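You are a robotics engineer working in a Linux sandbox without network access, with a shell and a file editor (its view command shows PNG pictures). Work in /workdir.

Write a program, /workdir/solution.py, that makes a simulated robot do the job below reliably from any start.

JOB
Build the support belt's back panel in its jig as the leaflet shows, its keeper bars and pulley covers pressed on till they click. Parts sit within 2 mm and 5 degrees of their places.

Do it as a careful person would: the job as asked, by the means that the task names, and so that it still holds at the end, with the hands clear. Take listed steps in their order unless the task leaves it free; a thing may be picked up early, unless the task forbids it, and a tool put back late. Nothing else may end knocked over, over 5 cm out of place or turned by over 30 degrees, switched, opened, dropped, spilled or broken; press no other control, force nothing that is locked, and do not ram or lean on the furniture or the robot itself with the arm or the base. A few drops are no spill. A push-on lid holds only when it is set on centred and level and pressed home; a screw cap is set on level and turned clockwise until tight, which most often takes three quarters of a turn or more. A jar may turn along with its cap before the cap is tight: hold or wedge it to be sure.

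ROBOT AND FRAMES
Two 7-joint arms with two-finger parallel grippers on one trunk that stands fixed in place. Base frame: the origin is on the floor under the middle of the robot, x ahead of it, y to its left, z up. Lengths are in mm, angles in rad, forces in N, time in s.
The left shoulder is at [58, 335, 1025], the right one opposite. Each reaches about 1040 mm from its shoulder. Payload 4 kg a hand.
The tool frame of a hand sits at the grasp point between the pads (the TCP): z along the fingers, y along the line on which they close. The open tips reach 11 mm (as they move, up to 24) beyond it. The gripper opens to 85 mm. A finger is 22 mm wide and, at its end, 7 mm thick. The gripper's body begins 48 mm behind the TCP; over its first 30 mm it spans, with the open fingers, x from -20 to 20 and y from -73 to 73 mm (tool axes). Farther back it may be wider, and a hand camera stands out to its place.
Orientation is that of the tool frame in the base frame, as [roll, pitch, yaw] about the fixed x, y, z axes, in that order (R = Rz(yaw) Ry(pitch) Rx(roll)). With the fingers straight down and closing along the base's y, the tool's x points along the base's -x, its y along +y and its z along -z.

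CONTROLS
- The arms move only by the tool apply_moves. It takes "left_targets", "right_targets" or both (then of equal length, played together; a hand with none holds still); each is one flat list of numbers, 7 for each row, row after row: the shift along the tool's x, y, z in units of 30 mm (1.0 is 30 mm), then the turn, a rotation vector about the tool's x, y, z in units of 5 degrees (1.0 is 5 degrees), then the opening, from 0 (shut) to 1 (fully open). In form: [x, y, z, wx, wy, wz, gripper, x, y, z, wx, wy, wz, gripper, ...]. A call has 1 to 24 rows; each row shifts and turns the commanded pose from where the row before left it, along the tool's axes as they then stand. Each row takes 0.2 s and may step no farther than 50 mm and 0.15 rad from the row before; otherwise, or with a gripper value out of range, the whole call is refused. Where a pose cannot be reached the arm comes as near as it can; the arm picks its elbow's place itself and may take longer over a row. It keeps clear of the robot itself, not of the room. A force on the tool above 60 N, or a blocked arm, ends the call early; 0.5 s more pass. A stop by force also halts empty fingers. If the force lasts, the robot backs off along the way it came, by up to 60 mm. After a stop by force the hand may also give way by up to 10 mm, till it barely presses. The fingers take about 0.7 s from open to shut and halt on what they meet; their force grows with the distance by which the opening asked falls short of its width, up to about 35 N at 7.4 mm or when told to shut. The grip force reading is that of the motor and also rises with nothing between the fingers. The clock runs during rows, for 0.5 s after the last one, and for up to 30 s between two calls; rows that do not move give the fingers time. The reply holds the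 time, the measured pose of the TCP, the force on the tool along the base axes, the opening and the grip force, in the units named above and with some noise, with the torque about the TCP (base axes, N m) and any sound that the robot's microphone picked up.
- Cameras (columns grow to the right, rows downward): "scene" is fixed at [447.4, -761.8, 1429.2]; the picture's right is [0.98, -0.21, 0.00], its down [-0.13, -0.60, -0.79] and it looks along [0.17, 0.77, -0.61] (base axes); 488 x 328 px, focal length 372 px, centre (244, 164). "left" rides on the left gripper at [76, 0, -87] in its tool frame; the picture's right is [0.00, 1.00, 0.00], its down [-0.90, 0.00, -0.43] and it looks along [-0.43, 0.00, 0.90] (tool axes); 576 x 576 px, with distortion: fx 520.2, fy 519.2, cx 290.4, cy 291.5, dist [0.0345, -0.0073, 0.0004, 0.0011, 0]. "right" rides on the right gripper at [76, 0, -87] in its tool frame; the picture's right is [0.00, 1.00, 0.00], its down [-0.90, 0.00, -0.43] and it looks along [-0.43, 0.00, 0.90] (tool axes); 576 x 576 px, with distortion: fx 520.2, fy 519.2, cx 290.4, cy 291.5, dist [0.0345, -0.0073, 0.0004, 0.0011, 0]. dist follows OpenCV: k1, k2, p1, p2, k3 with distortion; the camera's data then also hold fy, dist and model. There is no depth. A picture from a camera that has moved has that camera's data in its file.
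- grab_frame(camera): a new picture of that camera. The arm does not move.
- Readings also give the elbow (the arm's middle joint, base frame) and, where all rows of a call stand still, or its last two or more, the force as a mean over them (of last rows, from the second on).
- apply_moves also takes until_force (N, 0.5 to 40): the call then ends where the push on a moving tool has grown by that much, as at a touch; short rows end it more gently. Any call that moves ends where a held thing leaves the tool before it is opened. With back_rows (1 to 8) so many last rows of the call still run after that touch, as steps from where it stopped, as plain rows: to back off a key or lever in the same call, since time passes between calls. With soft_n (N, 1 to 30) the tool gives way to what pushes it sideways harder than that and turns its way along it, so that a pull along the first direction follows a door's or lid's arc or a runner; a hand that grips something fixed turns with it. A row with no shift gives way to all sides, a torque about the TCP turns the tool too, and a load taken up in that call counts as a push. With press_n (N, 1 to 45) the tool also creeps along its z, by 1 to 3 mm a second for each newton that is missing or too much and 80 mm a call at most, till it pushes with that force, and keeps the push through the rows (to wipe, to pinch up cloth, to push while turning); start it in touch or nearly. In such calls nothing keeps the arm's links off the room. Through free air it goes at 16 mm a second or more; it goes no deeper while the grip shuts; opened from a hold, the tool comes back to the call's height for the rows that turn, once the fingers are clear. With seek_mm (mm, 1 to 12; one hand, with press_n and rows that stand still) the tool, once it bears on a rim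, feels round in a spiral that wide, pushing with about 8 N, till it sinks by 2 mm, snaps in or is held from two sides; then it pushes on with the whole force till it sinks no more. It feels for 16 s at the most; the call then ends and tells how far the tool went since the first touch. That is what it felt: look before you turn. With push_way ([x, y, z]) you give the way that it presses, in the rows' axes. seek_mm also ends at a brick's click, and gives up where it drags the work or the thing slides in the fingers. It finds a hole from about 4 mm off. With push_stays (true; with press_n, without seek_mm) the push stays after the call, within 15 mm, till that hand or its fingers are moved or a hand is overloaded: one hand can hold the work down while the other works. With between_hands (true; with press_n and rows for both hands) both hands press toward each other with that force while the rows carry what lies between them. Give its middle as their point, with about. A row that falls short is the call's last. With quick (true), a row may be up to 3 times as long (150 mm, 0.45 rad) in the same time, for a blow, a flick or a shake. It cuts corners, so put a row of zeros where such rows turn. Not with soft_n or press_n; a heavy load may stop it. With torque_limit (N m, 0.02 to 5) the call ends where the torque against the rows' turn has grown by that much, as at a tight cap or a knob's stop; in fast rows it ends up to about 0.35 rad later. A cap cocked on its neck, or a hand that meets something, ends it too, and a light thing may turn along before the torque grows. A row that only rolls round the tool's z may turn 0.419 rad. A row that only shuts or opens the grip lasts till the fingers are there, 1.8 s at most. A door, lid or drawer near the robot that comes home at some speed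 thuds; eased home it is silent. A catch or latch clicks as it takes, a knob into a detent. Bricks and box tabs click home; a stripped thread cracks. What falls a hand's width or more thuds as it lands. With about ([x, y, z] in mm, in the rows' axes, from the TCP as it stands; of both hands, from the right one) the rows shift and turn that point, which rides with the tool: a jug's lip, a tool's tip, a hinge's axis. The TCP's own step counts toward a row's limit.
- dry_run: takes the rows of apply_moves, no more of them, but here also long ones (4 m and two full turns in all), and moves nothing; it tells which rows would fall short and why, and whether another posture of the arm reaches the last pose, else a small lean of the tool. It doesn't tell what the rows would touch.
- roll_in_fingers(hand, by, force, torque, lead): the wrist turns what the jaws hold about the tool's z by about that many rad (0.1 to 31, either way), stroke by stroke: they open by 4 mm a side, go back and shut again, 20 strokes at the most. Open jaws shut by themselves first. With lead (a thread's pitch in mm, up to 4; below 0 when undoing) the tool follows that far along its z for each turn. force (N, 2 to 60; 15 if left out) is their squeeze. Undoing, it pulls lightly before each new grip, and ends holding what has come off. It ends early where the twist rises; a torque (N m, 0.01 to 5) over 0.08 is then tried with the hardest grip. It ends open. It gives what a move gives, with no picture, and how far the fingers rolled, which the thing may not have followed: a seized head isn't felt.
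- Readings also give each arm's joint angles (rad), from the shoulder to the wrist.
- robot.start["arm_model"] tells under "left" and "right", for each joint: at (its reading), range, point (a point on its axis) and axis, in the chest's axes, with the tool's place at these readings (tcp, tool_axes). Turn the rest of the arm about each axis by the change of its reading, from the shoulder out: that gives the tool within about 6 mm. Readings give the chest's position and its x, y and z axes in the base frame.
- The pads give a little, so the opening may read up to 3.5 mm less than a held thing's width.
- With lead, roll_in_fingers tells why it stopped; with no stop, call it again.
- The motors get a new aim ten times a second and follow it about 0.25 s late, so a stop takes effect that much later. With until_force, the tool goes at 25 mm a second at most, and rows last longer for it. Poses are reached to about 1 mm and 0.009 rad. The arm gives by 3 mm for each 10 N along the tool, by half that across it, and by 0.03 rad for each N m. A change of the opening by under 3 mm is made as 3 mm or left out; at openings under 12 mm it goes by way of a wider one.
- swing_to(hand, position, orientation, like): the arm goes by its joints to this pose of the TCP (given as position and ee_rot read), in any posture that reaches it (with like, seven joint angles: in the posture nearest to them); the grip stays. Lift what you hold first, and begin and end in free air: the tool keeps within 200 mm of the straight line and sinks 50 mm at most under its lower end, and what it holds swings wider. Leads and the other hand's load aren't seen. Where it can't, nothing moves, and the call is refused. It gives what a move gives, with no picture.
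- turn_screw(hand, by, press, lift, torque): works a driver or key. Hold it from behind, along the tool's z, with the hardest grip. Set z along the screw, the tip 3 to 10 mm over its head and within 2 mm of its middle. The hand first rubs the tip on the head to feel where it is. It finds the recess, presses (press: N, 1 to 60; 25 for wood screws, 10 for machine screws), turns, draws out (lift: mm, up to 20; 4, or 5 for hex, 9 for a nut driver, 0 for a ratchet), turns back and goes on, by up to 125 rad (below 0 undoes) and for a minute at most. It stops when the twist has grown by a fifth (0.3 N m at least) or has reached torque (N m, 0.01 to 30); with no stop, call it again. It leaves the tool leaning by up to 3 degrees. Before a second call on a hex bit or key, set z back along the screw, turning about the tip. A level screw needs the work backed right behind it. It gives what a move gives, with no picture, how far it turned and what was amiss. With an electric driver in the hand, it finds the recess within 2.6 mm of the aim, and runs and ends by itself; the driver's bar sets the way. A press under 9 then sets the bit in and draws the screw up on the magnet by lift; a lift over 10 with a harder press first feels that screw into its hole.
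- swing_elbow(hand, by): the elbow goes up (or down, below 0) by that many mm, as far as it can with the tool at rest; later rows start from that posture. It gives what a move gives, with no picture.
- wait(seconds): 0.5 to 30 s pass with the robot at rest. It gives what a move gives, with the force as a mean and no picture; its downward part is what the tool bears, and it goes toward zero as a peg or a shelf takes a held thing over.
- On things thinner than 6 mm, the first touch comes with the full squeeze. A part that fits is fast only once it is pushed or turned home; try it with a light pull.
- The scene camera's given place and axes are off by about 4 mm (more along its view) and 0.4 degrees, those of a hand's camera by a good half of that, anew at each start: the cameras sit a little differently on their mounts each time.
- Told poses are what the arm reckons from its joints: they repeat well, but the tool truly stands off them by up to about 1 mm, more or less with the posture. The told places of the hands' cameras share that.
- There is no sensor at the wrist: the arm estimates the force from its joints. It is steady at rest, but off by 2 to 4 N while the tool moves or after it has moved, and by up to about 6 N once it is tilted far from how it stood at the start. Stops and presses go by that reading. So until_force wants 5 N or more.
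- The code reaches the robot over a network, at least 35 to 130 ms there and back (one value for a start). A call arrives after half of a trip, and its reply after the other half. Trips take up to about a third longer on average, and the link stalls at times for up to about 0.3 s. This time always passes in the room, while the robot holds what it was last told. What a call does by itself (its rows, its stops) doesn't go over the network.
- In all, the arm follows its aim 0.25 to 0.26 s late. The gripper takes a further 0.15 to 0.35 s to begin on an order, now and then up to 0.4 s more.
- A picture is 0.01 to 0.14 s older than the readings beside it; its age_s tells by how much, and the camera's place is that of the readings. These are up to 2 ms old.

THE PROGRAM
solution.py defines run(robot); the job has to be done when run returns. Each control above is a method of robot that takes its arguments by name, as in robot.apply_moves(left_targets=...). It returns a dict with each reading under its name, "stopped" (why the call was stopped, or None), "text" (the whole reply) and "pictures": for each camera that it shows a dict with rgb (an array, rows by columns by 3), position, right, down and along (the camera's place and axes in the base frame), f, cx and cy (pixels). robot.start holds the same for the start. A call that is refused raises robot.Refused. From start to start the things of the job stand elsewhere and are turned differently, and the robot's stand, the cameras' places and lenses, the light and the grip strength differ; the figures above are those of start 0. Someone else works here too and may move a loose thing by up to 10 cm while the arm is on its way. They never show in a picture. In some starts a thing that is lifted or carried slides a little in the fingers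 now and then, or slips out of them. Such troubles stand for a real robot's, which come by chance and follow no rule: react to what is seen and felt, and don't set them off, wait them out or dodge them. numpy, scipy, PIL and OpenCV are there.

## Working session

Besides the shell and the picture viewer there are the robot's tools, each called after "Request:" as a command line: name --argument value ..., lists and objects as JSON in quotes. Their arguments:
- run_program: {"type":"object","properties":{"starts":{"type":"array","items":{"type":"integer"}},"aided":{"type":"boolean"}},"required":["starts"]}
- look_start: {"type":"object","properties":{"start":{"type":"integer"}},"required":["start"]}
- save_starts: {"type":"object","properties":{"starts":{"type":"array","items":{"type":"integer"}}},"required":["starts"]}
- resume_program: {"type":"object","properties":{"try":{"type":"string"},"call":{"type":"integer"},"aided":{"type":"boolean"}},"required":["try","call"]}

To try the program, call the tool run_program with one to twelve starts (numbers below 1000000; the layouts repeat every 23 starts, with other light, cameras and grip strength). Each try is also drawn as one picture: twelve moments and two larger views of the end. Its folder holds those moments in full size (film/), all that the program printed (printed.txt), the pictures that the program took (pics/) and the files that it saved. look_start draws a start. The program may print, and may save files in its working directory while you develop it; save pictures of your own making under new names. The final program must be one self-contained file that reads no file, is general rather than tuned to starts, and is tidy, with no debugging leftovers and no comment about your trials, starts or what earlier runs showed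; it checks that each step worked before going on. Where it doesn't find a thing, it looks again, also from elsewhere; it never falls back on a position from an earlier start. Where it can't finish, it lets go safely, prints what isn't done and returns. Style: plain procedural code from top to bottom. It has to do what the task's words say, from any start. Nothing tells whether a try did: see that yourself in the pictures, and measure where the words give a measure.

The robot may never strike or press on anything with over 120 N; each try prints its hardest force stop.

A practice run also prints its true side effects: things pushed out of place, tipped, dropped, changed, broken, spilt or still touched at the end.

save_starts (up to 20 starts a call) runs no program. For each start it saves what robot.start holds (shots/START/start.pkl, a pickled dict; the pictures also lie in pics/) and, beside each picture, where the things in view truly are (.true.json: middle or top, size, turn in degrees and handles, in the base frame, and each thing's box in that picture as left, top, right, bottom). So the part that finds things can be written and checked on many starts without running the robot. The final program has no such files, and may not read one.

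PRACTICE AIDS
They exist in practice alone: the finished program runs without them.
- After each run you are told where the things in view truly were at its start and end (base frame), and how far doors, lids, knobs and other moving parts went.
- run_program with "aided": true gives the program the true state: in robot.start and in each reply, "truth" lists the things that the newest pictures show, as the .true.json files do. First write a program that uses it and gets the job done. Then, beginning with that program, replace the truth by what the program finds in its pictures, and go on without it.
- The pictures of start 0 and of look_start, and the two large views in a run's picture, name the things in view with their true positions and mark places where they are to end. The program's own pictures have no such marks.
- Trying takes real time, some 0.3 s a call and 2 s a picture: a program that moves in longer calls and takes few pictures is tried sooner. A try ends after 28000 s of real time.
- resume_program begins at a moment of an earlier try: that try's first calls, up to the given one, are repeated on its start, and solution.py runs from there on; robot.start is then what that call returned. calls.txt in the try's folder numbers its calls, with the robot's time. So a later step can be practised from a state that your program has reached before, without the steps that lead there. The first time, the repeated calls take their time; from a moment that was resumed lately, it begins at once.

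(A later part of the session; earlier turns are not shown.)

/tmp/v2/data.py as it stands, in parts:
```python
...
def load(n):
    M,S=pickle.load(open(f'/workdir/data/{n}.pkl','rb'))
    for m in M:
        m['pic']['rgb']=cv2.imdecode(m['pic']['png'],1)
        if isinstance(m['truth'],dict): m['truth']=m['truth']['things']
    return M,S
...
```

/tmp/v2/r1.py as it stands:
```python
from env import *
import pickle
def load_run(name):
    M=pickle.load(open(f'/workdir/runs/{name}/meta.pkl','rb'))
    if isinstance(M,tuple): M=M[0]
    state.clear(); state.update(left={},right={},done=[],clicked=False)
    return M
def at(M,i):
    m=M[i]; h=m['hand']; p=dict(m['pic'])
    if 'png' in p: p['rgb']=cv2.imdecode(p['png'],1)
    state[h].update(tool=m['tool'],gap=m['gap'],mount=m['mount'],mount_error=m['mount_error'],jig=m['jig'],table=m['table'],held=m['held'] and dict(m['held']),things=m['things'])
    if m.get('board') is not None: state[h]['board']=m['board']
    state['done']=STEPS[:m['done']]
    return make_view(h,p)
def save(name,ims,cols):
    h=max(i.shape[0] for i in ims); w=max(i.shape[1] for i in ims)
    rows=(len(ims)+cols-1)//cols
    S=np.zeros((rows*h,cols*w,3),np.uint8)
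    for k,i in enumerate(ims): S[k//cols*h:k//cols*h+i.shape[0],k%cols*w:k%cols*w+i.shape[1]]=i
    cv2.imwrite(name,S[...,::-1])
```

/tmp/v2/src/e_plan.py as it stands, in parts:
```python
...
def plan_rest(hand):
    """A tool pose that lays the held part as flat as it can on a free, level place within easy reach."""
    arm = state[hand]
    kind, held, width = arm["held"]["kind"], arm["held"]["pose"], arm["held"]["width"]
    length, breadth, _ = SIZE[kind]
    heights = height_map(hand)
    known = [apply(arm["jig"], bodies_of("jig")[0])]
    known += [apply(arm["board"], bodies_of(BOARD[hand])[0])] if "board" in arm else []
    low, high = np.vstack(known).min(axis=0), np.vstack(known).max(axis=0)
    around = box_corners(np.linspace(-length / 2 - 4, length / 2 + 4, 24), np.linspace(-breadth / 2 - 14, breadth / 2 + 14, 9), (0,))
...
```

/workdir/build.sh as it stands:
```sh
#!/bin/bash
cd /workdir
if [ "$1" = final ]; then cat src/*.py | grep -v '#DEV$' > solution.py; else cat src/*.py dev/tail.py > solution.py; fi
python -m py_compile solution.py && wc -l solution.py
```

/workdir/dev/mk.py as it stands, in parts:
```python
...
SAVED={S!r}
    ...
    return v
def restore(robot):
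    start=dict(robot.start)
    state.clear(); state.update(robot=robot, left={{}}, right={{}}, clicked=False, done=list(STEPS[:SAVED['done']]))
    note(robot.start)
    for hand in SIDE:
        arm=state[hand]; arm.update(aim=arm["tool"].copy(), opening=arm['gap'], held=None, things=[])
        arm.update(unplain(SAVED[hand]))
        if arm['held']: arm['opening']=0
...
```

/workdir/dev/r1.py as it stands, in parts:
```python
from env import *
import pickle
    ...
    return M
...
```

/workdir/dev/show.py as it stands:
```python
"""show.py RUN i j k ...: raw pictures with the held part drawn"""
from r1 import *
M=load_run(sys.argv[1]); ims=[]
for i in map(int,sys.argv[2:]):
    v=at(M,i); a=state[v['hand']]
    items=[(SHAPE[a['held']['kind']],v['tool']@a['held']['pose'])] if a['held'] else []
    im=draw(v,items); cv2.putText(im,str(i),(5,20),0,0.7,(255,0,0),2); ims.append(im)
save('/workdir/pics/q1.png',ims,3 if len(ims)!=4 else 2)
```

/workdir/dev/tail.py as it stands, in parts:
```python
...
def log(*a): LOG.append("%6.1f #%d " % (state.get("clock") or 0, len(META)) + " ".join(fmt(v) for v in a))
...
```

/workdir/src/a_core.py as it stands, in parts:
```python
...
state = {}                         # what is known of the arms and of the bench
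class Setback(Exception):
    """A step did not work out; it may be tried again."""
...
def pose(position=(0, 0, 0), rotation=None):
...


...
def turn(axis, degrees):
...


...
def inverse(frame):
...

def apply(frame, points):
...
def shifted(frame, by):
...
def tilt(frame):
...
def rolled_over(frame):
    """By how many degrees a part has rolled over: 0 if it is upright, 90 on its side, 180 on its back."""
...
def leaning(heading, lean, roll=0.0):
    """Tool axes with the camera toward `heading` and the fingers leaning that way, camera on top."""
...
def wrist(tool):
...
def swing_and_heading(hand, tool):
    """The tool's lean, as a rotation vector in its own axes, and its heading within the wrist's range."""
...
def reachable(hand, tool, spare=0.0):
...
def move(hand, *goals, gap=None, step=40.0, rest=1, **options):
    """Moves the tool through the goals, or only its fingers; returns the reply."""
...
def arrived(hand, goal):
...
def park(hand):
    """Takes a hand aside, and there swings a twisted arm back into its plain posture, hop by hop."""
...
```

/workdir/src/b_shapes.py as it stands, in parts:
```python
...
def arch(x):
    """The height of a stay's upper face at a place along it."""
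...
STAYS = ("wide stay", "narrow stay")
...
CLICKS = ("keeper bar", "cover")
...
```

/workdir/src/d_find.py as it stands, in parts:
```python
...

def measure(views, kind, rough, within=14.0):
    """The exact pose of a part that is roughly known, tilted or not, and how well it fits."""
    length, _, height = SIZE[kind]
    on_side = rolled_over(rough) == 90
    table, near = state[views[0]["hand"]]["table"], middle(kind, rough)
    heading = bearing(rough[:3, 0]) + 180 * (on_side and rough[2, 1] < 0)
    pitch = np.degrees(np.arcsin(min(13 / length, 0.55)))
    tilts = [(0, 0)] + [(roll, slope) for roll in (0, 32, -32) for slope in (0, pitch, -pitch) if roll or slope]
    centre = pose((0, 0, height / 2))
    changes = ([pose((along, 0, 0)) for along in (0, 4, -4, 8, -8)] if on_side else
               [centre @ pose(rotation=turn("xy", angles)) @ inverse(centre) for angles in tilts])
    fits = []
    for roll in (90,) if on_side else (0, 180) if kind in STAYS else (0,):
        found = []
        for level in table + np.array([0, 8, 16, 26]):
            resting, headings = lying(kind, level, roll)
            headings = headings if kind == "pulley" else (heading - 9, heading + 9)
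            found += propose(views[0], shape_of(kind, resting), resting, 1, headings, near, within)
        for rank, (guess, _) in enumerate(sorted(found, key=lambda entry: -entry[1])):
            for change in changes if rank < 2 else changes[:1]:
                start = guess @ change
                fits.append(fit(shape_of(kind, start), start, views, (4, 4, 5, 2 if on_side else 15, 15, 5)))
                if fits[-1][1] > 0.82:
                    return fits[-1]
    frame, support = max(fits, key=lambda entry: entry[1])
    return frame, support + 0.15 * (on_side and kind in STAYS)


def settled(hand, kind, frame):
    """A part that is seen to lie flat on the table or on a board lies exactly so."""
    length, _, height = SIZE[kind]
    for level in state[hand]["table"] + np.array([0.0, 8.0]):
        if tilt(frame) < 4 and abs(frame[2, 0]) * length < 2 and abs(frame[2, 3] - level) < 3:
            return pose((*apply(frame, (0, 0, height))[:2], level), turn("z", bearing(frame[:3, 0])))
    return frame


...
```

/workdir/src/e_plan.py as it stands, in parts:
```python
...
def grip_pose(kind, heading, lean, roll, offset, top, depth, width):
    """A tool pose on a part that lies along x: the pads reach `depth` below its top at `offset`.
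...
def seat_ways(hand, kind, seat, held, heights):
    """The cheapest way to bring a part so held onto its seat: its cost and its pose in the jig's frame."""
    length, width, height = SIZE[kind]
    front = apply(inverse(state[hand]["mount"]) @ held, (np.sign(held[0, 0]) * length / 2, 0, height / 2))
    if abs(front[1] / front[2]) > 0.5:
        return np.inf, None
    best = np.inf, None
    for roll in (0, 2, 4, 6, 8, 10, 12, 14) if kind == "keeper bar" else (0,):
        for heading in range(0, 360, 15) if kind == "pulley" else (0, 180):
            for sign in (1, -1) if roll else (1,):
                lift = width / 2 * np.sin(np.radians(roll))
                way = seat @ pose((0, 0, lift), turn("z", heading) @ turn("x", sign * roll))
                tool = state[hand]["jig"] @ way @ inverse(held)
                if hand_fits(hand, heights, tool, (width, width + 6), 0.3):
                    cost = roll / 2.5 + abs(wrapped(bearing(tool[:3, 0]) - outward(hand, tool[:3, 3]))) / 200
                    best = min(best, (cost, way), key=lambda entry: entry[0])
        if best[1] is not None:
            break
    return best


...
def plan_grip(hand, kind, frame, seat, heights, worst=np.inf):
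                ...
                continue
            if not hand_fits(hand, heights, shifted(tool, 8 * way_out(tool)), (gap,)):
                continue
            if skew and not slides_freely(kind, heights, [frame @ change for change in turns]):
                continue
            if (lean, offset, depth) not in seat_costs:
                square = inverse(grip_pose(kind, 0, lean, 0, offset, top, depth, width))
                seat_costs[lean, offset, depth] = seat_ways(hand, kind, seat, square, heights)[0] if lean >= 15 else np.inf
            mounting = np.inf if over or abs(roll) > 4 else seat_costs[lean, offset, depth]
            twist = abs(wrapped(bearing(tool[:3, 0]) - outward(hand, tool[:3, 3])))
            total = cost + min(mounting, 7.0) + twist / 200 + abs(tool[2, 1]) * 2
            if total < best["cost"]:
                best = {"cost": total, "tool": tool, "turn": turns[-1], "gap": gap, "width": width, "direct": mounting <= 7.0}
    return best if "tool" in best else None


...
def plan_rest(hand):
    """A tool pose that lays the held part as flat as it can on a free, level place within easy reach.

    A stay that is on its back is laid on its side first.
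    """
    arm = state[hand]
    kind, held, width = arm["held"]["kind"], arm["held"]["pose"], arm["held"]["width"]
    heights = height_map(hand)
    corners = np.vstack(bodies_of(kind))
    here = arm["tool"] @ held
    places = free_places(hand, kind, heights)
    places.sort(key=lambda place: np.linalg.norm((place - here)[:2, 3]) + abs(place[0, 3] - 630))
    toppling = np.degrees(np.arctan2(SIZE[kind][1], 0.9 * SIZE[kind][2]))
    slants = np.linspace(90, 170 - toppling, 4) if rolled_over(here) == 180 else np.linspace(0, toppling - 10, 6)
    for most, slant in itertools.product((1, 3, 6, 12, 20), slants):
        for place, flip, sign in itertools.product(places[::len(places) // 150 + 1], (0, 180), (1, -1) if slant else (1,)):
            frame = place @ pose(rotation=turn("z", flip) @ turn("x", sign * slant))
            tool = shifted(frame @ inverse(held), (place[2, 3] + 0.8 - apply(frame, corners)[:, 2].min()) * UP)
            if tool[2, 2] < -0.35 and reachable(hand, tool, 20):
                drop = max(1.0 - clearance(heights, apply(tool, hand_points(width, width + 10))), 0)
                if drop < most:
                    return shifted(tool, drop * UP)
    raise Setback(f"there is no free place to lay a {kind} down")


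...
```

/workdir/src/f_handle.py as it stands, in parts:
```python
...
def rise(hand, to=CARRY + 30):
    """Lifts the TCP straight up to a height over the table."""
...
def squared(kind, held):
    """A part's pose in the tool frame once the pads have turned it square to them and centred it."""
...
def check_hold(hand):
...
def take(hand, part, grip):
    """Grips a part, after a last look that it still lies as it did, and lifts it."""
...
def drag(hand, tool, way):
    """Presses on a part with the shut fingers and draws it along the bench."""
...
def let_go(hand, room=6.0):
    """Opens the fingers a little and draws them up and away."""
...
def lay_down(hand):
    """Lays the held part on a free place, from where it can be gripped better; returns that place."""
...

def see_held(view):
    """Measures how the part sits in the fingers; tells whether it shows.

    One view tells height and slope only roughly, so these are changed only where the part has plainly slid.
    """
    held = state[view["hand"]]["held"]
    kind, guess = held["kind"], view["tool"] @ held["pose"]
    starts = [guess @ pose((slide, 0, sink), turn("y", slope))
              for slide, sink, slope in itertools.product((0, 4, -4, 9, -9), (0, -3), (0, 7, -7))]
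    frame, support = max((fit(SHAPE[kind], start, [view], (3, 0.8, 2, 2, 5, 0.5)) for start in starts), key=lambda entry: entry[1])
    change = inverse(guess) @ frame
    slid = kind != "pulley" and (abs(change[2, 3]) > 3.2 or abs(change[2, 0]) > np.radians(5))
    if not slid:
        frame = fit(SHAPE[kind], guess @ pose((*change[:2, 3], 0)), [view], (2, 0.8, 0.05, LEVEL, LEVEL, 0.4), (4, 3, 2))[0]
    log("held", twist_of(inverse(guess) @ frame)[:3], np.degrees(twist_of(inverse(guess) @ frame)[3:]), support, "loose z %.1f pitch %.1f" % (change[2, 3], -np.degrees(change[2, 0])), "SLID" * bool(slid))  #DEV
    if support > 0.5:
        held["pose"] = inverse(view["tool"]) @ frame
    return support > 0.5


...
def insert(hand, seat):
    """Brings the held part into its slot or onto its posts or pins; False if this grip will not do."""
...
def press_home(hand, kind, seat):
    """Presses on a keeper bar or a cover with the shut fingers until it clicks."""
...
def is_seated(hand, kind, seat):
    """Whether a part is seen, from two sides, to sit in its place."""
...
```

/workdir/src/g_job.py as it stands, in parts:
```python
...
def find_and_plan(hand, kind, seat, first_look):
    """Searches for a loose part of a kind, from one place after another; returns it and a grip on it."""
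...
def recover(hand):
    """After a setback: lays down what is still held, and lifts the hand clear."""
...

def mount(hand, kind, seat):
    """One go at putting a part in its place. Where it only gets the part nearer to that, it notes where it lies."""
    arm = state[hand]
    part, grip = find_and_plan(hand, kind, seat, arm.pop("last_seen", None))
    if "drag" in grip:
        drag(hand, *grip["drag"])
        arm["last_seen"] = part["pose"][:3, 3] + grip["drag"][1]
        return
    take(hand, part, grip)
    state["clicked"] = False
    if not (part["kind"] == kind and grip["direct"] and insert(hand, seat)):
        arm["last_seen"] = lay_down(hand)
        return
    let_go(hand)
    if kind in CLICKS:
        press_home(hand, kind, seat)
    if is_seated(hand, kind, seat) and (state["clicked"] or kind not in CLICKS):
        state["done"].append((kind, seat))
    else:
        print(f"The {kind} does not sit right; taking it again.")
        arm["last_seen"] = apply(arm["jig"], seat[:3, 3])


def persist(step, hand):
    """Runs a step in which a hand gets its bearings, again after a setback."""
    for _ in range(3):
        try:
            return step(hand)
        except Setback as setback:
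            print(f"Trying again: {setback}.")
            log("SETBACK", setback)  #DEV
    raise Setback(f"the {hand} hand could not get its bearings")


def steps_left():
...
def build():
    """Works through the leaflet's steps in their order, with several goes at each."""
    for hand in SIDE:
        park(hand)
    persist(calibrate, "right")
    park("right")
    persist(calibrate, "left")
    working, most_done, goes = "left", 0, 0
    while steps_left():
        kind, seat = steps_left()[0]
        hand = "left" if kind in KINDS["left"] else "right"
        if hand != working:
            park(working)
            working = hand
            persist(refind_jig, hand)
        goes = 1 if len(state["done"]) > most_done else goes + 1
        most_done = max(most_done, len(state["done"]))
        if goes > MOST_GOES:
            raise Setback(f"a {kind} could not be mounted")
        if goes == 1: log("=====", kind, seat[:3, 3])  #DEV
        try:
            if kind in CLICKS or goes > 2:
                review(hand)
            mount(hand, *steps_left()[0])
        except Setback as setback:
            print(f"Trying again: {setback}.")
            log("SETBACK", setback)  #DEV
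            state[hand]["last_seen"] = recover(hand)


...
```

```bash
cd /workdir/dev && ls; cat > body20.py <<'E'
def run(robot):
    restore(robot)
    hand = "left"
    for go in range(6):
        if len(state["done"]) > SAVED["done"]: break
        try:
            mount(hand, *steps_left()[0])
        except Setback as setback:
            log("SETBACK", setback); state[hand]["last_seen"] = recover(hand)
    park(hand)
E
python3 mk.py 024_start13 47 body20.py
```

```text
ba.py
base.py
body1.py
cal.pkl
cal_left.pkl
cal_right.pkl
data.py
env.py
exp1.py
lib.py
m1.py
m2.py
m3.py
m4.py
mk.py
q.py
q1.py
q2.py
q3.py
r1.py
r2.py
r3.py
r4.py
r5.py
r6.py
r7.py
r8.py
r9.py
sheet.py
show.py
t1.py
t10.py
t2.py
t20.py
t3.py
t4.py
t5.py
t6.py
t7.py
t8.py
t9.py
tail.py
x1.py
call ['151', '239.1', 's', 'grab_frame']
```

Request:
resume_program --try "024_start13" --call 151

```text
start 13: the program ran to its end; ended at 439 s after 109 calls; force stops 0; side effects: none; picture: runs/025_start13/film.png
truly, at the start (base frame, mm): wide stay middle [597.0, 356.0, 754.0], turned 60.0 degrees; wide stay middle [635.0, 227.0, 755.0], turned -90.0 degrees; narrow stay middle [632.0, 263.0, 755.0], turned -93.0 degrees; narrow stay middle [652.0, 143.0, 755.0], turned -96.0 degrees; lace pulley middle [544.0, -255.0, 752.0], turned 130.0 degrees; lace pulley middle [775.0, -317.0, 752.0], turned -37.0 degrees; lace pulley middle [581.0, -348.0, 752.0], turned 157.0 degrees; lace pulley middle [603.0, -237.0, 752.0], turned 9.0 degrees; keeper bar middle [755.0, 255.0, 752.0], turned -90.0 degrees; pulley cover middle [681.0, -366.0, 752.0], turned -129.0 degrees; keeper bar middle [845.0, 318.0, 752.0], turned -49.0 degrees; pulley cover middle [743.0, -236.0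, 752.0], turned -95.0 degrees; pulley board middle [667.0, -325.0, 744.0], turned -90.0 degrees; stay board middle [690.0, 255.0, 744.0], turned -90.0 degrees; back shell middle [720.0, -45.0, 760.0], turned -90.0 degrees; panel jig middle [720.0, -45.0, 748.0], turned -90.0 degrees
truly, at the end (base frame, mm): narrow stay middle [632.0, 156.0, 755.0], turned 82.0 degrees; lace pulley middle [544.0, -255.0, 752.0], turned 130.0 degrees; lace pulley middle [581.0, -348.0, 752.0], turned 157.0 degrees; keeper bar middle [755.0, 255.0, 752.0], turned -90.0 degrees; pulley cover middle [681.0, -366.0, 752.0], turned -129.0 degrees; keeper bar middle [845.0, 318.0, 752.0], turned -49.0 degrees; pulley board middle [667.0, -325.0, 744.0], turned -90.0 degrees; stay board middle [690.0, 255.0, 744.0], turned -90.0 degrees
```

```bash
cd /workdir && cut -c1-200 runs/025_start13/log.txt; cd dev; python3 show.py 025_start13 3 4 6 7 8 10 11 12 15
```

```text
 240.1 #1 survey [689.68 259.45 747.6 ] ((keeper bar [755. 254. 748.] 0.88) (keeper bar [845. 317. 748.] 0.79) (narrow stay [658. 128. 747.] 0.64) (wide stay [719. -86. 749.] 0.57))
 249.3 #3 part [660.18 129.29 753.18] -8.79 172.18 (10.07 False 25 [  0.17   0.     0.98 -40.75  -0.   -14.74])
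 252.6 #4 hover [-0.2   0.26 -0.12] [-0.02 -0.02 -0.04] 0.83
 257.2 #4 gripped 13.20 [ 0.16 -0.3   0.27] [ 1.4 -0.3  2.4]
 259.2 #4 lay down [635.36 166.68 769.43] 126.08
 272.1 #5 survey [635.36 166.68 747.6 ] ((narrow stay [635. 153. 750.] 0.89) (keeper bar [756. 253. 748.] 0.87) (keeper bar [846. 317. 746.] 0.79))
 281.5 #7 part [636.37 154.24 761.31] 5.11 172.30 (8.40 False 25 [  0.09   0.     1.   -32.37  -0.   -10.56])
 285.6 #8 hover [-0.45 -0.25 -0.1 ] [ 0.01 -0.01 -0.11] 0.77
 290.1 #8 gripped 12.80 [ 0.12 -0.03 -0.22] [ 1.5 -0.7  1.9]
 291.9 #8 lay down [627.44 166.68 771.91] 126.08
 305.2 #9 survey [627.44 166.68 747.6 ] ((narrow stay [628. 156. 750.] 0.89) (keeper bar [756. 254. 748.] 0.86) (keeper bar [846. 317. 745.] 0.77))
 313.3 #11 part [628.94 156.89 761.53] 6.41 171.93 (8.42 False 25 [  0.09   0.     1.   -32.37   0.   -10.56])
 317.1 #12 hover [-0.16  0.4  -0.07] [ 0.06  0.02 -0.14] 0.74
 321.6 #12 gripped 12.80 [-0.15  0.47  0.38] [0.6 1.2 0.2]
 323.4 #12 lay down [627.46 166.68 772.03] 126.08
 337.2 #13 survey [627.46 166.68 747.6 ] ((narrow stay [627. 156. 750.] 0.90) (keeper bar [756. 254. 748.] 0.87) (keeper bar [846. 318. 746.] 0.79))
 346.8 #15 part [628.   156.13 761.53] 2.95 171.94 (8.39 False 25 [  0.09   0.     1.   -32.37  -0.   -10.56])
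 350.9 #16 hover [ 0.2   0.24 -0.04] [-0.01  0.03 -0.06] 0.77
 355.7 #16 gripped 12.80 [0.41 0.27 0.28] [ 0.  -0.4  1.4]
 357.5 #16 lay down [627.45 166.68 771.95] 126.08
 371.0 #17 survey [627.45 166.68 747.6 ] ((narrow stay [630. 156. 750.] 0.90) (keeper bar [756. 254. 748.] 0.86) (keeper bar [846. 318. 746.] 0.78))
 380.4 #19 part [629.86 156.21 761.73] 0.53 171.96 (8.38 False 25 [  0.09   0.     1.   -32.37   0.   -10.56])
 384.7 #20 hover [ 0.49  0.01 -0.03] [ 0.07  0.04 -0.07] 0.73
 389.4 #20 gripped 12.80 [0.22 0.34 0.49] [0.2 1.8 1.2]
 391.2 #20 lay down [627.37 166.68 772.08] 126.08
 404.9 #21 survey [627.37 166.68 747.6 ] ((keeper bar [756. 254. 748.] 0.86) (narrow stay [627. 155. 749.] 0.86) (keeper bar [846. 318. 745.] 0.77))
 415.0 #23 part [625.57 154.93 761.16] 0.71 172.22 (8.37 False 25 [  0.09   0.     1.    31.63   0.   -10.56])
 419.1 #24 hover [-0.2  -0.69 -0.03] [-0.05 -0.01  0.01] 0.75
 423.9 #24 gripped 12.80 [ 0.73 -0.09  0.4 ] [-0.1  1.8  1. ]
 425.9 #24 lay down [627.65 166.68 771.79] 126.08
```

```bash
cd /workdir && python3 - <<'E'
def sub(f,*pairs):
    s=open(f).read()
    for a,b in pairs:
        assert s.count(a)==1,(f,a,s.count(a))
        s=s.replace(a,b)
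    open(f,'w').write(s)
sub('src/e_plan.py',
('''    """A tool pose that lays the held part as flat as it can on a free, level place within easy reach.

    A stay that is on its back is laid on its side first.
    """''','''    """A tool pose that lays the held part as flat as it can on a free, level place within easy reach."""'''),
('''    slants = np.linspace(90, 170 - toppling, 4) if rolled_over(here) == 180 else np.linspace(0, toppling - 10, 6)
''','''    slants = [180] if rolled_over(here) == 180 else np.linspace(0, toppling - 10, 6)
'''))
sub('src/f_handle.py',
('''def see_held(view):''','''def hand_over():
    """Turns a stay that the left hand took on its back: the right hand takes it over from the other side."""
    left, right = state["left"], state["right"]
    kind, width = left["held"]["kind"], left["held"]["width"]
    rise("left", 200)
    move("left", pose((560, 25, left["table"] + 260), turn("x", -90) @ leaning(0, 10)), step=25)
    check_hold("left")
    frame = left["tool"] @ left["held"]["pose"]
    tool = max((frame @ grip_pose(kind, heading, 25, 0, 0, arch(0) + 0.5, 8, width) for heading in (0, 180)),
               key=lambda tool: tool[0, 0])
    move("right", shifted(tool, 90 * frame[:3, 2]), gap=width + 20)
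    move("right", shifted(tool, 20 * frame[:3, 2]), tool, step=5, until_force=7)
    if arrived("right", tool):
        move("right", gap=0, rest=3)
    log("hand over", right["gap"], right["tool"][:3, 3] - tool[:3, 3], right["force"], left["force"], right["joints"], left["joints"])  #DEV
    taken = abs(right["gap"] - width) < 3
    giver = "left" if taken else "right"
    if taken:
        right["held"] = dict(left["held"], pose=squared(kind, inverse(right["tool"]) @ frame))
        left["held"], state["working"] = None, "right"
    move(giver, gap=width + 20, rest=3)
    move(giver, state[giver]["aim"] @ pose((0, 0, -90)), step=15)
    park(giver)
    if not taken:
        raise Setback(f"the {kind} could not be handed over")


def see_held(view):'''))
s=open('src/g_job.py').read()
sub('src/g_job.py',
(s[s.index('def mount('):s.index('def persist(')],
'''def mount(kind, seat):
    """One go at putting a part in its place. Where it only gets the part nearer to that, it notes where it lies."""
    hand = state["working"]
    part, grip = find_and_plan(hand, kind, seat, state.pop("last_seen", None))
    if "drag" in grip:
        drag(hand, *grip["drag"])
        state["last_seen"] = part["pose"][:3, 3] + grip["drag"][1]
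        return
    take(hand, part, grip)
    ready = grip["direct"] and part["kind"] == kind
    if rolled_over(part["pose"]) == 180:
        hand_over()
        hand, ready = "right", True
    state["clicked"] = False
    if not (ready and insert(hand, seat)):
        state["last_seen"] = lay_down(hand)
        return
    let_go(hand)
    if kind in CLICKS:
        press_home(hand, kind, seat)
    if is_seated(hand, kind, seat) and (state["clicked"] or kind not in CLICKS):
        state["done"].append((kind, seat))
    else:
        print(f"The {kind} does not sit right; taking it again.")
        state["last_seen"] = apply(state[hand]["jig"], seat[:3, 3])


'''),
('''    working, most_done, goes = "left", 0, 0
''','''    state["working"], most_done, goes = "left", 0, 0
'''),
('''        if hand != working:
            park(working)
            working = hand
''','''        if hand != state["working"]:
            park(state["working"])
            state["working"] = hand
'''),
('mount(hand, *steps_left()[0])','mount(*steps_left()[0])'),
('state[hand]["last_seen"] = recover(hand)','state["last_seen"] = recover(state["working"])'))
E
./build.sh; cd dev; python3 - <<'E'
from r1 import *
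print(turn("x",-90)@leaning(0,10))
t=pose((560,25,1000),turn("x",-90)@leaning(0,10)); print(reachable('left',t),wrist(t),swing_and_heading('left',t))
t=pose((560,-25,1000),turn("x",90)@leaning(0,22)); print(reachable('right',t),wrist(t),swing_and_heading('right',t))
E
cat > body20.py <<'E'
def run(robot):
    restore(robot)
    state["working"] = "left"
    for go in range(3):
        if len(state["done"]) > SAVED["done"]: break
        try:
            mount(*steps_left()[0])
        except Setback as setback:
            log("SETBACK", setback); state["last_seen"] = recover(state["working"])
    park(state["working"])
E
python3 - <<'E'
s=open('/workdir/dev/mk.py').read()
if 'ARM_MODEL' not in s:
    s=s.replace("def restore(robot):\n    start=dict(robot.start)","ARM_MODEL={pickle.load(open('/workdir/shots/13/start.pkl','rb'))['arm_model']!r}\ndef restore(robot):\n    robot.start.setdefault('arm_model',ARM_MODEL)")
    open('/workdir/dev/mk.py','w').write(s)
E
python3 mk.py 024_start13 47 body20.py
```

```text
1579 solution.py
[[ 0.98 -0.    0.17]
 [ 0.17 -0.   -0.98]
 [ 0.    1.   -0.  ]]
True [ 506.26  329.8  1000.  ] (array([-1.57,  0.  ,  0.  ]), np.float64(9.999999999999988))
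True [ 444.06 -311.96 1000.  ] (array([ 1.57, -0.  , -0.  ]), np.float64(-22.000000000000004))
call ['151', '239.1', 's', 'grab_frame']
```

Request:
resume_program --try "024_start13" --call 151

```text
start 13: the program ran to its end; ended at 303 s after 33 calls; force stops 0; side effects: none; picture: runs/026_start13/film.png
truly, at the start (base frame, mm): wide stay middle [597.0, 356.0, 754.0], turned 60.0 degrees; wide stay middle [635.0, 227.0, 755.0], turned -90.0 degrees; narrow stay middle [632.0, 263.0, 755.0], turned -93.0 degrees; narrow stay middle [652.0, 143.0, 755.0], turned -96.0 degrees; lace pulley middle [544.0, -255.0, 752.0], turned 130.0 degrees; lace pulley middle [775.0, -317.0, 752.0], turned -37.0 degrees; lace pulley middle [581.0, -348.0, 752.0], turned 157.0 degrees; lace pulley middle [603.0, -237.0, 752.0], turned 9.0 degrees; keeper bar middle [755.0, 255.0, 752.0], turned -90.0 degrees; pulley cover middle [681.0, -366.0, 752.0], turned -129.0 degrees; keeper bar middle [845.0, 318.0, 752.0], turned -49.0 degrees; pulley cover middle [743.0, -236.0, 752.0], turned -95.0 degrees; pulley board middle [667.0, -325.0, 744.0], turned -90.0 degrees; stay board middle [690.0, 255.0, 744.0], turned -90.0 degrees; back shell middle [720.0, -45.0, 760.0], turned -90.0 degrees; panel jig middle [720.0, -45.0, 748.0], turned -90.0 degrees
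truly, at the end (base frame, mm): narrow stay middle [720.0, 8.0, 761.0], turned -90.0 degrees; lace pulley middle [544.0, -255.0, 752.0], turned 130.0 degrees; lace pulley middle [581.0, -348.0, 752.0], turned 157.0 degrees; pulley cover middle [681.0, -366.0, 752.0], turned -129.0 degrees; keeper bar middle [845.0, 318.0, 752.0], turned -49.0 degrees; pulley board middle [667.0, -325.0, 744.0], turned -90.0 degrees; stay board middle [690.0, 255.0, 744.0], turned -90.0 degrees
```

```bash
cd /workdir && cut -c1-240 runs/026_start13/log.txt
```

```text
 240.1 #1 survey [689.68 259.45 747.6 ] ((keeper bar [755. 254. 748.] 0.87) (keeper bar [846. 317. 748.] 0.78) (narrow stay [658. 128. 747.] 0.64) (wide stay [719. -86. 749.] 0.57))
 249.9 #3 part [660.29 128.94 753.44] -8.84 172.52 (10.66 False 25 [  0.09   0.     1.   -40.37  -0.   -15.56])
 253.6 #4 hover [-0.54 -0.31 -0.11] [ 0.01 -0.03 -0.14] 0.87
 258.3 #4 gripped 12.80 [ 0.11 -0.01 -0.02] [1.  0.7 1.4]
 276.3 #4 hand over 12.80 [-0.53 -0.53 -0.18] [ 0.6  0.2 -0.8] [ 3.3  4.2 -0.9] [ 0.11  0.88  0.11  1.91 -1.97  1.51  1.21] [ 0.07  0.89  0.1   1.87 -1.77  1.57  1.17]
 287.8 #5 held [-1.42 -1.31  0.  ] [ 0.  -0.   0.4] 0.91 loose z 0.8 pitch -0.4 
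 287.8 #5 shell [717.42 -46.85 740.93] 0.02 [-2.26 -1.3   1.34]
 290.1 #6 held [0.17 0.01 0.  ] [ 0.   -0.   -0.02] 0.89 loose z 1.1 pitch -0.6 
 290.1 #6 shell [717.32 -46.87 740.59] 0.07 [-0.1  -0.02 -0.35]
 292.4 #6 insert narrow stay 0 short 0.7 [ 0.66 -0.21] [ 0.5 -0.5  1.6]
 299.4 #8 misfit narrow stay [ 0.17 -0.15  1.04] [0.17 0.15 1.08] 0.91
```

```bash
cd /workdir && ./build.sh && awk '$1>225 && $1<440' runs/023_start1/log.txt | grep -v survey | cut -c1-200; cd dev; python3 show.py 023_start1 54 55 72 73
```

```text
1579 solution.py
 229.3 #49 misfit narrow stay [0.25 0.17 0.26] [0.27 0.32 0.58] 0.95
 229.3 #49 ===== keeper bar [69.  0. 18.]
 230.9 #50 review wide stay True [0.32 0.42] 0.93
 230.9 #50 review wide stay True [ 0.39 -0.4 ] 0.90
 230.9 #50 review narrow stay True [-0.2  -0.34] 0.96
 230.9 #50 review narrow stay True [0.54 0.29] 0.94
 241.6 #53 part [790.68 355.73 747.76] 79.71 0.00 (7.05 True 30 [ 0.57 -0.   -0.82 -8.1   0.   27.56])
 248.8 #54 hover [ 0.2   0.17 -0.1 ] [0.01 0.03 0.01] 0.93
 253.2 #54 gripped 18.00 [ 1.2  -0.09 -0.42] [ 1.  -0.5  1.7]
 262.6 #55 held [-0.15  0.28 -0.  ] [-0.    0.   -0.06] 0.92 loose z -1.6 pitch -1.1 
 262.6 #55 shell [769.86   5.63 740.16] -0.50 [-0.25  0.74  0.45]
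 264.4 #56 held [-0.    0.04  0.  ] [-0. -0. -0.] 0.89 loose z 0.1 pitch -0.2 
 264.4 #56 shell [770.59   5.64 739.59] -0.43 [ 0.74  0.01 -0.56]
 266.1 #56 lay down [630.5    9.86 740.56] 0.00
 279.7 #57 review wide stay True [0.21 0.41] 0.89
 279.7 #57 review wide stay True [-0.   -0.43] 0.85
 279.7 #57 review narrow stay True [-0.24 -0.34] 0.96
 279.7 #57 review narrow stay True [0.39 0.24] 0.93
 289.8 #60 part [630.08   9.57 739.76] -89.93 0.00 (6.96 True 30 [ 0.57 -0.   -0.82 -8.1   0.   27.56])
 298.6 #61 hover [ 0.07  0.16 -0.16] [0.01 0.04 0.03] 0.90
 303.3 #61 gripped 18.00 [0.27 0.2  0.08] [1.2 2.1 2. ]
 307.9 #62 held [-0.36  0.29 -0.  ] [-0.    0.   -0.05] 0.90 loose z -1.1 pitch -0.6 
 307.9 #62 shell [769.88   5.86 740.13] -0.52 [-0.1   1.04  0.62]
 309.8 #63 held [-0.01  0.04  0.  ] [-0. -0. -0.] 0.90 loose z 0.3 pitch 0.0 
 309.8 #63 shell [770.29   5.8  739.62] -0.44 [ 0.41 -0.06 -0.51]
 312.7 #63   move left [832.6  13.3 790.1] off [0.26 0.05 4.07] 
 312.7 #63 insert keeper bar 0 short 3.6 [0.26 0.05] [2.6 1.1 6.2]
 316.1 #63   move left [828.2  13.5 803.8] off [-0.06  0.15 -3.78] 
 317.1 #63   move left [827.8  12.9 817.2] off [-0.44 -0.51 -2.56] 
 323.4 #63   move left [837.2   4.5 794.8] off [ 0.14 -1.7   3.99] 
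 323.4 #63 press from 2.0 False
 325.1 #63 pressed 0 22 [-0.16 -1.6   1.59] [-2.2  3.2 21.1] False
 325.1 #63 press from 1.6 False
 327.4 #63    heard: snap
 327.4 #63   move left [837.1   4.7 793.4] off [ 0.2  0.1 -1. ] stopped in row 6 (left hand): the arm was blocked; the commanded pose is now the measured 
 327.4 #63 pressed 0 34 [ 0.04 -1.5   0.59] [0.  2.8 4.3] True
 332.0 #65 misfit keeper bar [ 0.45 -0.11  1.7 ] [0.47 0.3  1.82] 0.88
 332.0 #65 ===== keeper bar [-69.   0.  18.]
 345.2 #68 part [866.2  398.06 747.49] 87.19 17.68 (24.58 False 29 [ 0.42 -0.53 -0.73 60.15 12.95 25.94])
 354.1 #69 hover [ 0.12  0.24 -0.04] [ 0.09  0.02 -0.07] 0.85
 359.2 #69   move left [865.5 460.1 775.1] off [ 1.12 -0.07  3.09] 
 359.2 #69 gripped 0.00 [ 1.14 -0.1   2.88] [0.6 1.9 1.9]
 359.2 #69 SETBACK the keeper bar is not between the fingers
 375.3 #72 part [876.9  397.25 745.96] 77.39 7.28 (6.18 True 45 [ 0.56 -0.32 -0.77 31.22  5.07 27.04])
 378.4 #73 hover [-0.3   0.31 -0.06] [0.03 0.05 0.04] 0.92
 384.2 #73 gripped 18.90 [ 0.47 -0.08  1.91] [0.4 2.4 2.6]
 392.6 #74 held [-0.71  1.44  0.  ] [-0.   -0.    0.33] 0.48 loose z 0.7 pitch 0.0 
 392.6 #74 lay down [630.71   8.98 740.56] 0.00
 414.1 #77 part [629.25   9.55 739.76] -87.37 0.00 (0.78 True 30 [ 0.42 -0.   -0.91 -3.85 -0.   28.  ])
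 416.6 #78 hover [ 0.25  0.33 -0.14] [ 0.02  0.1  -0.02] 0.91
 421.2 #78 gripped 18.00 [ 0.49 -0.16 -0.16] [0.9 3.2 3.5]
 424.8 #79 held [ 0.05  0.26 -0.  ] [-0.   -0.    0.08] 0.89 loose z -0.2 pitch -0.2 
 424.8 #79 shell [770.23   4.87 739.81] -0.17 [ 0.21 -0.07  0.32]
 426.7 #80 held [ 0.01 -0.01  0.  ] [ 0.   -0.    0.01] 0.89 loose z -0.2 pitch -0.3 
 426.7 #80 shell [770.32   4.8  739.76] -0.03 [ 0.09 -0.07 -0.06]
 429.6 #80 insert keeper bar 0 short 1.6 [0.42 0.15] [0.9 0.6 4.9]
 439.0 #80   move left [704.7   3.3 794.6] off [-0.58  0.48  3.91] stopped in row 6 (left hand): the force on the tool changed by as much as was asked; the c
 439.0 #80 press from 1.9 False
```

View /workdir/pics/q1.png

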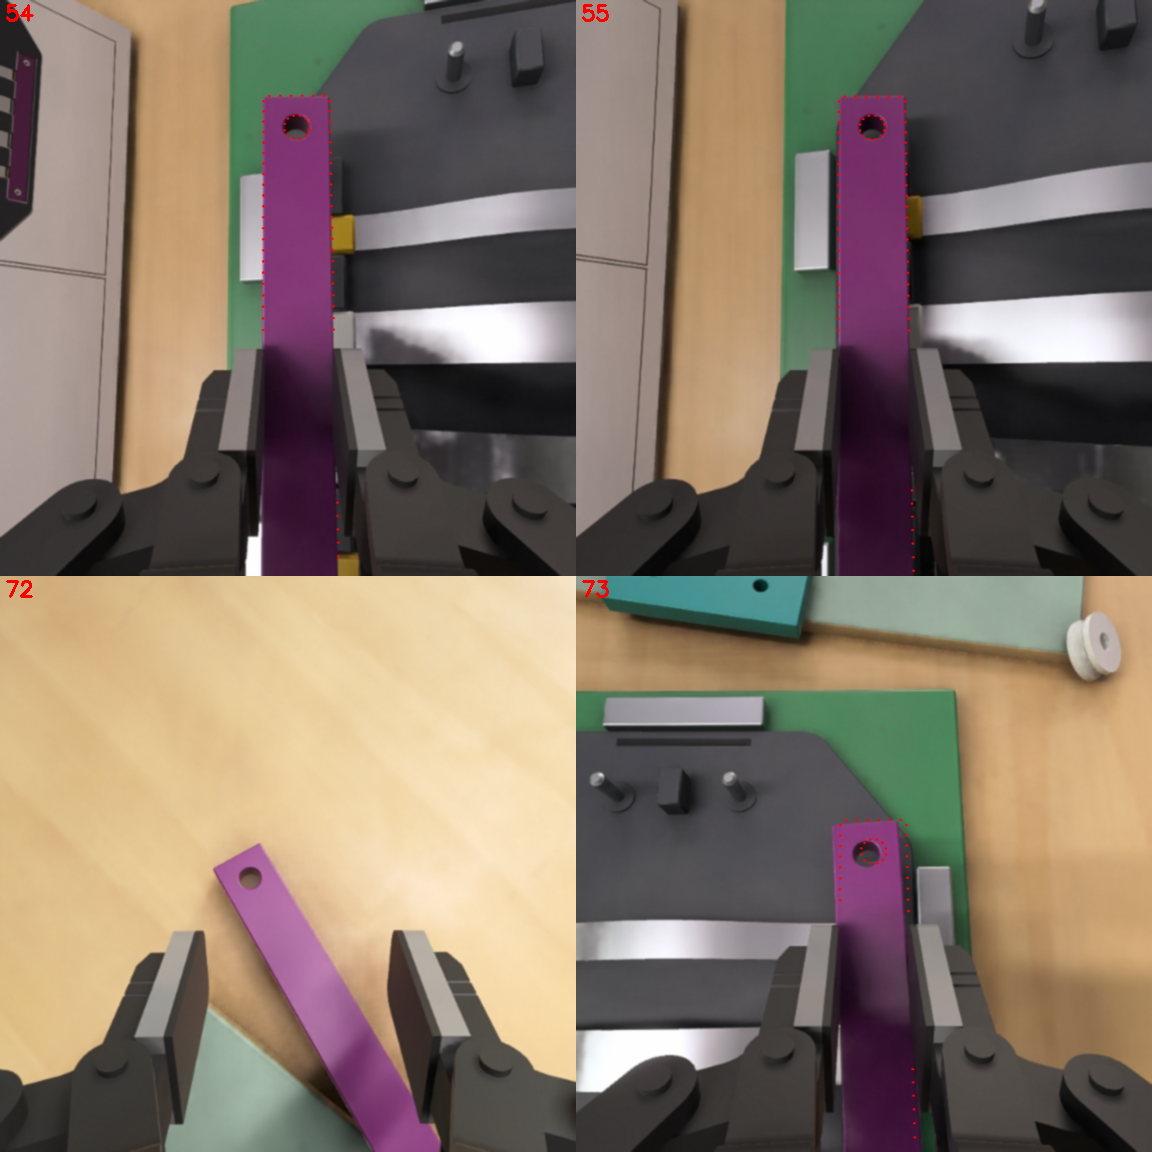

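```bash
cd /workdir && python3 - <<'E'
def sub(f,*pairs):
    s=open(f).read()
    for a,b in pairs:
        assert s.count(a)==1,(f,a,s.count(a))
        s=s.replace(a,b)
    open(f,'w').write(s)
sub('src/e_plan.py',
('for roll in (0, 2, 4, 6, 8, 10, 12, 14) if kind','for roll in range(0, 17, 2) if kind'),
('"direct": mounting <= 7.0','"direct": mounting < 6.4'),
('''            mounting = np.inf if over or abs(roll) > 4 else seat_costs[lean, offset, depth]
''','''            direct = not over and abs(roll) <= 4 and seat_costs[lean, offset, depth] < 6.4
'''),
('total = cost + min(mounting, 7.0) + twist','total = cost + (seat_costs[lean, offset, depth] if direct else 7.0) + twist'),
('"direct": mounting < 6.4','"direct": direct'))
E
./build.sh; cd dev; cat t8.py | head -30; timeout 550 python3 t8.py 47 50 58 65 2>&1 | cut -c1-200 | tail -50
```

```text
1579 solution.py
from env import *
CAL=pickle.load(open('cal.pkl','rb'))
import env
QUEUE=[]
env.move=lambda *a,**k:None
env.look=lambda h:mv(QUEUE.pop(0))
for n in [int(a) for a in sys.argv[1:]] or range(46,69):
    M=begin(n)
    for h in SIDE:
        arm=state[h]; arm['mount_error'],J,_=CAL[n,h]; arm['jig']=upright(J); arm['table']=J[2,3]; off=J[:3,3]-[*truths(M)['jig'][0]['centre'][:2],740]
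        tgt=J[:3,3]+(-30,SIDE[h]*305,8); things=[]; t0=time.process_time()
        for i in (1,0):
            QUEUE[:]=[get(M,h,f'survey{i}')]; things+=survey(h,tgt)
        ts=(time.process_time()-t0)/2
        al=sorted(things,key=lambda t:-t['score']); things=[]
        for t in al:
            if not any(overlap(t,o) for o in things): things.append(t)
        t=get(M,h,'survey1')['truth']; used=set(); out=[]
        for i,k in enumerate(t):
            ms=[m for m in M if m['hand']==h and m['tag'].startswith(f'close {i} ')]
            if not ms: continue
            kind=KIND[k['name']]; c=[x for x in things if x['kind']==kind and np.linalg.norm(middle(kind,x['pose'])[:2]-k['centre'][:2])<12]
            if not c: print(n,'MISSED',k); continue
            part=c[0]; used.add(id(part)); QUEUE[:]=ms; t0=time.process_time()
            arm["things"]=things; ok=inspect(h,part); d=middle(kind,part['pose'])-off-k['centre']; t1=time.process_time()
            if not ok or np.linalg.norm(d)>2.5 or abs(tilt(part['pose'])-k['tilt'])>5: print(n,'BAD',kind,ok,d,'%.0f'%tilt(part['pose']),k['tilt'])
            out.append((part,k))
        for x in things:
            if id(x) not in used: print(n,'EXTRA',x['kind'],x['pose'][:3,3],'%.2f tilt %.0f'%(x['score'],tilt(x['pose'])))
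        if 'board' not in arm: print(n,'NO BOARD')
47 keeper bar [791.0, 356.0, 752.0] 0 cost 8.4 True gap 30 at [-8.1  1.4 27.5] z [ 0.57 -0.06 -0.82] 5.8s skew 0 
47 keeper bar [868.0, 399.0, 752.0] 16 cost 24.6 False gap 29 at [60.15 12.95 25.94] z [ 0.42 -0.53 -0.73] 5.9s skew 0 rest [654.88 384.89 751.84] tilt 22 0.2s
50 keeper bar [761.0, 284.0, 752.0] 0 cost 3.9 True gap 30 at [-8.1   0.   27.56] z [ 0.57 -0.   -0.82] 0.8s skew 0 
50 keeper bar [840.0, 341.0, 744.0] 0 cost 13.8 False gap 45 at [-74.14   0.    27.04] z [ 0.64 -0.   -0.77] 4.5s skew 30 rest [636.53 351.51 747.64] tilt 0 0.1s
58 NO GRIP narrow stay [645.0, 290.0, 755.0] 0 0.5s drag None 0.5s
58 keeper bar [774.0, 358.0, 752.0] 0 cost 6.3 True gap 30 at [ 8.1  -1.45 29.  ] z [-0.57  0.06 -0.82] 2.4s skew 0 
58 keeper bar [816.0, 259.0, 752.0] 0 cost 9.4 True gap 45 at [29.86  0.   27.04] z [ 0.64 -0.   -0.77] 3.1s skew -30 
65 keeper bar [769.0, 257.0, 752.0] 0 cost 5.2 True gap 30 at [ 8.1  1.4 27.5] z [-0.57 -0.06 -0.82] 1.6s skew 0 
65 keeper bar [821.0, 256.0, 752.0] 0 cost 13.3 False gap 30 at [ 9.67  3.17 30.67] z [-0.34 -0.13 -0.93] 4.4s skew 0 rest [631.33 254.65 747.91] tilt 0 0.1s
1.3452340024999998
```

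```bash
cd /workdir/dev && sed -n 30,50p t8.py; sed 's/^        if .board. not in arm.*/        for x in things: print("   ",x["kind"],x["pose"][:3,3],bearing(x["pose"][:3,0]),tilt(x["pose"]),x["score"])/' t8.py > t8b.py; python3 t8b.py 58 | cut -c1-200
```

```text
        if 'board' not in arm: print(n,'NO BOARD')
        things=[p for p,k in out]
        for part,k in out:
            kind=part['kind']; idx=[i for i,s in enumerate(STEPS) if s[0]==kind][0]; state['done']=STEPS[:idx]
            rest=[x for x in things if KINDS[h].index(x['kind'])>=KINDS[h].index(kind)]
            t0=time.process_time(); arm["things"]=rest; p=plan_grip(h,kind,part['pose'],STEPS[idx][1],height_map(h,but=part)); dt=time.process_time()-t0
            if p is None: d=plan_drag(h,part,STEPS[idx][1]); print(n,'NO GRIP',kind,k['centre'],k['tilt'],'%.1fs'%dt,'drag',d and d[1],'%.1fs'%(time.process_time()-t0)); continue
            G=inverse(part['pose']@p['turn'])@p['tool']; msg='skew %.0f '%bearing(p['turn'][:3,0])
            if not p['direct']:
                arm['held']=dict(kind=kind,pose=inverse(G),width=p['width']); arm['tool']=p['tool']; t0=time.process_time()
                arm["things"]=[x for x in rest if x is not part]
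                try: R=plan_rest(h)@inverse(G); msg+='rest %s tilt %.0f %.1fs'%(R[:3,3],tilt(R),time.process_time()-t0)
                except Setback as e: msg=str(e)
                arm['held']=None
            if p['cost']>3.5: print(n,kind,k['centre'],k['tilt'],'cost %.1f'%p['cost'],p['direct'],'gap',p['gap'],'at',G[:3,3],'z',G[:3,2],'%.1fs'%dt,msg)
        state['done']=[]
print(ts)
    keeper bar [772.97 357.67 746.42] -88.06102944468792 1.6964678011681105 0.9130210994425639
    keeper bar [815.24 258.27 747.35] 88.14356502634875 0.0 0.9012888815125126
    wide stay [615.6  356.37 746.78] 4.561833597089013 0.3473483007123686 0.8710759669195605
    narrow stay [641.16 183.2  747.35] -1.885586735187749 8.537736462515939e-07 0.8660284726804276
    wide stay [642.78 235.44 746.5 ] -1.7940697898023783 0.9319084491547109 0.8251845287471693
    narrow stay [642.84 288.61 752.09] -2.642741418991052 153.82829437506894 0.8160767724186908
58 NO GRIP narrow stay [645.0, 290.0, 755.0] 0 0.6s drag None 0.6s
58 keeper bar [774.0, 358.0, 752.0] 0 cost 6.3 True gap 30 at [ 8.1  -1.45 29.  ] z [-0.57  0.06 -0.82] 3.1s skew 0 
58 keeper bar [816.0, 259.0, 752.0] 0 cost 9.4 True gap 45 at [29.86  0.   27.04] z [ 0.64 -0.   -0.77] 3.9s skew -30 
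    pulley [ 587.11 -302.    747.64] 0.2229328997184667 0.503274302947312 0.9392058688319163
    pulley [ 656.38 -314.94  747.19] -0.00036894668243645466 0.0 0.9358982125770572
    pulley [ 685.36 -239.26  749.14] -0.03814566002877172 5.772792546529805 0.9323606030027558
    pulley [ 551.31 -384.16  747.19] -0.0012886738384351628 0.0 0.926436818873394
    cover [ 778.36 -373.28  747.19] 55.49642425080488 0.0 0.9104901940721452
    cover [ 754.25 -257.97  747.19] -69.71065834302063 8.537736462515939e-07 0.8457354925324387
1.739463821000001
```

```bash
cd /workdir/dev && cat > t21.py <<'E'
from r1 import *
import re,env
src=open('/workdir/src/d_find.py').read()
m=src[src.index('def measure('):src.index('def settled(')].replace('def measure(views, kind, rough, within=14.0)','def measure2(views, kind, rough, R, within=14.0)').replace('(90,) if on_side else (0, 180) if kind in STAYS else (0,)','(R,)')
exec(m)
for run in sys.argv[1:]:
    M=load_run(run)
    for l in open(f'/workdir/runs/{run}/log.txt'):
        g=re.search(r'#(\d+) part \[(.*?)\]',l)
        if not g: continue
        i=int(g.group(1))-2; p=np.array(g.group(2).split(),float)
        vs=[at(M,i),at(M,i+1)]; a=state[vs[0]['hand']]
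        t=min(a['things'],key=lambda t:np.linalg.norm((t['pose'][:3,3]-p)[:2]))
        if t['kind'] not in STAYS: continue
        r=[measure2(vs,t['kind'],t['pose'],R) for R in (0,180)]
        print(run[:12],i,' '.join('%.2f(%.0f)'%(s,tilt(f)) for f,s in r),end=' | ')
    print()
E
python3 t21.py 025_start13 024_start{5,12,15,16,17,18,19,20,21,22} 023_start{1,6,7,8,9,10,11} | sed 's/02._start[0-9]* //g'
```

```text
1 0.54(18) 0.84(172) | 5 0.56(17) 0.83(172) | 9 0.53(18) 0.84(172) | 13 0.51(17) 0.83(172) | 17 0.52(17) 0.83(172) | 21 0.49(21) 0.78(172) | 
13 0.81(0) 0.49(175) | 21 0.80(0) 0.49(176) | 30 0.83(0) 0.51(166) | 39 0.82(0) 0.52(176) | 
13 0.87(0) 0.53(178) | 21 0.85(0) 0.50(165) | 30 0.90(0) 0.52(164) | 38 0.88(0) 0.54(175) | 
13 0.86(0) 0.52(175) | 22 0.85(0) 0.53(176) | 34 0.88(0) 0.53(166) | 42 0.88(0) 0.53(166) | 
13 0.86(0) 0.52(174) | 21 0.86(0) 0.52(176) | 25 0.85(0) 0.52(178) | 33 0.88(0) 0.53(175) | 42 0.91(0) 0.56(166) | 
13 0.80(0) 0.49(177) | 21 0.84(1) 0.50(166) | 29 0.85(0) 0.52(164) | 37 0.85(0) 0.50(175) | 
13 0.87(0) 0.50(173) | 21 0.86(0) 0.51(175) | 30 0.90(0) 0.53(173) | 38 0.89(0) 0.53(178) | 
13 0.82(0) 0.47(166) | 22 0.80(0) 0.47(175) | 30 0.86(0) 0.51(165) | 38 0.84(0) 0.49(164) | 
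13 0.82(0) 0.51(175) | 21 0.83(1) 0.50(178) | 30 0.88(0) 0.53(174) | 38 0.88(1) 0.54(178) | 
13 0.82(0) 0.48(175) | 22 0.83(0) 0.48(177) | 34 0.85(1) 0.50(164) | 42 0.87(0) 0.51(163) | 
13 0.81(0) 0.51(179) | 21 0.82(1) 0.50(166) | 29 0.85(0) 0.52(164) | 33 0.84(0) 0.52(164) | 41 0.84(0) 0.52(164) | 
13 0.85(0) 0.48(178) | 21 0.83(0) 0.46(179) | 29 0.88(0) 0.51(164) | 38 0.87(0) 0.50(164) | 42 0.87(0) 0.50(163) | 
13 0.81(1) 0.48(167) | 22 0.81(0) 0.48(165) | 30 0.86(0) 0.52(165) | 40 0.85(0) 0.51(165) | 
13 0.86(0) 0.50(166) | 21 0.85(0) 0.50(166) | 30 0.89(0) 0.52(164) | 38 0.88(0) 0.51(164) | 
13 0.80(0) 0.48(165) | 21 0.77(0) 0.48(169) | 29 0.82(0) 0.50(167) | 37 0.82(0) 0.50(165) | 
13 0.79(0) 0.46(165) | 17 0.81(0) 0.48(166) | 28 0.79(0) 0.47(166) | 36 0.81(0) 0.49(164) | 48 0.83(21) 0.57(178) | 59 0.82(1) 0.49(164) | 63 0.80(0) 0.49(164) | 
13 0.81(0) 0.49(166) | 21 0.81(0) 0.50(176) | 30 0.88(1) 0.52(165) | 38 0.86(1) 0.53(179) | 
13 0.83(0) 0.51(179) | 21 0.82(0) 0.49(167) | 30 0.87(1) 0.53(179) | 38 0.86(0) 0.53(166) | 
```

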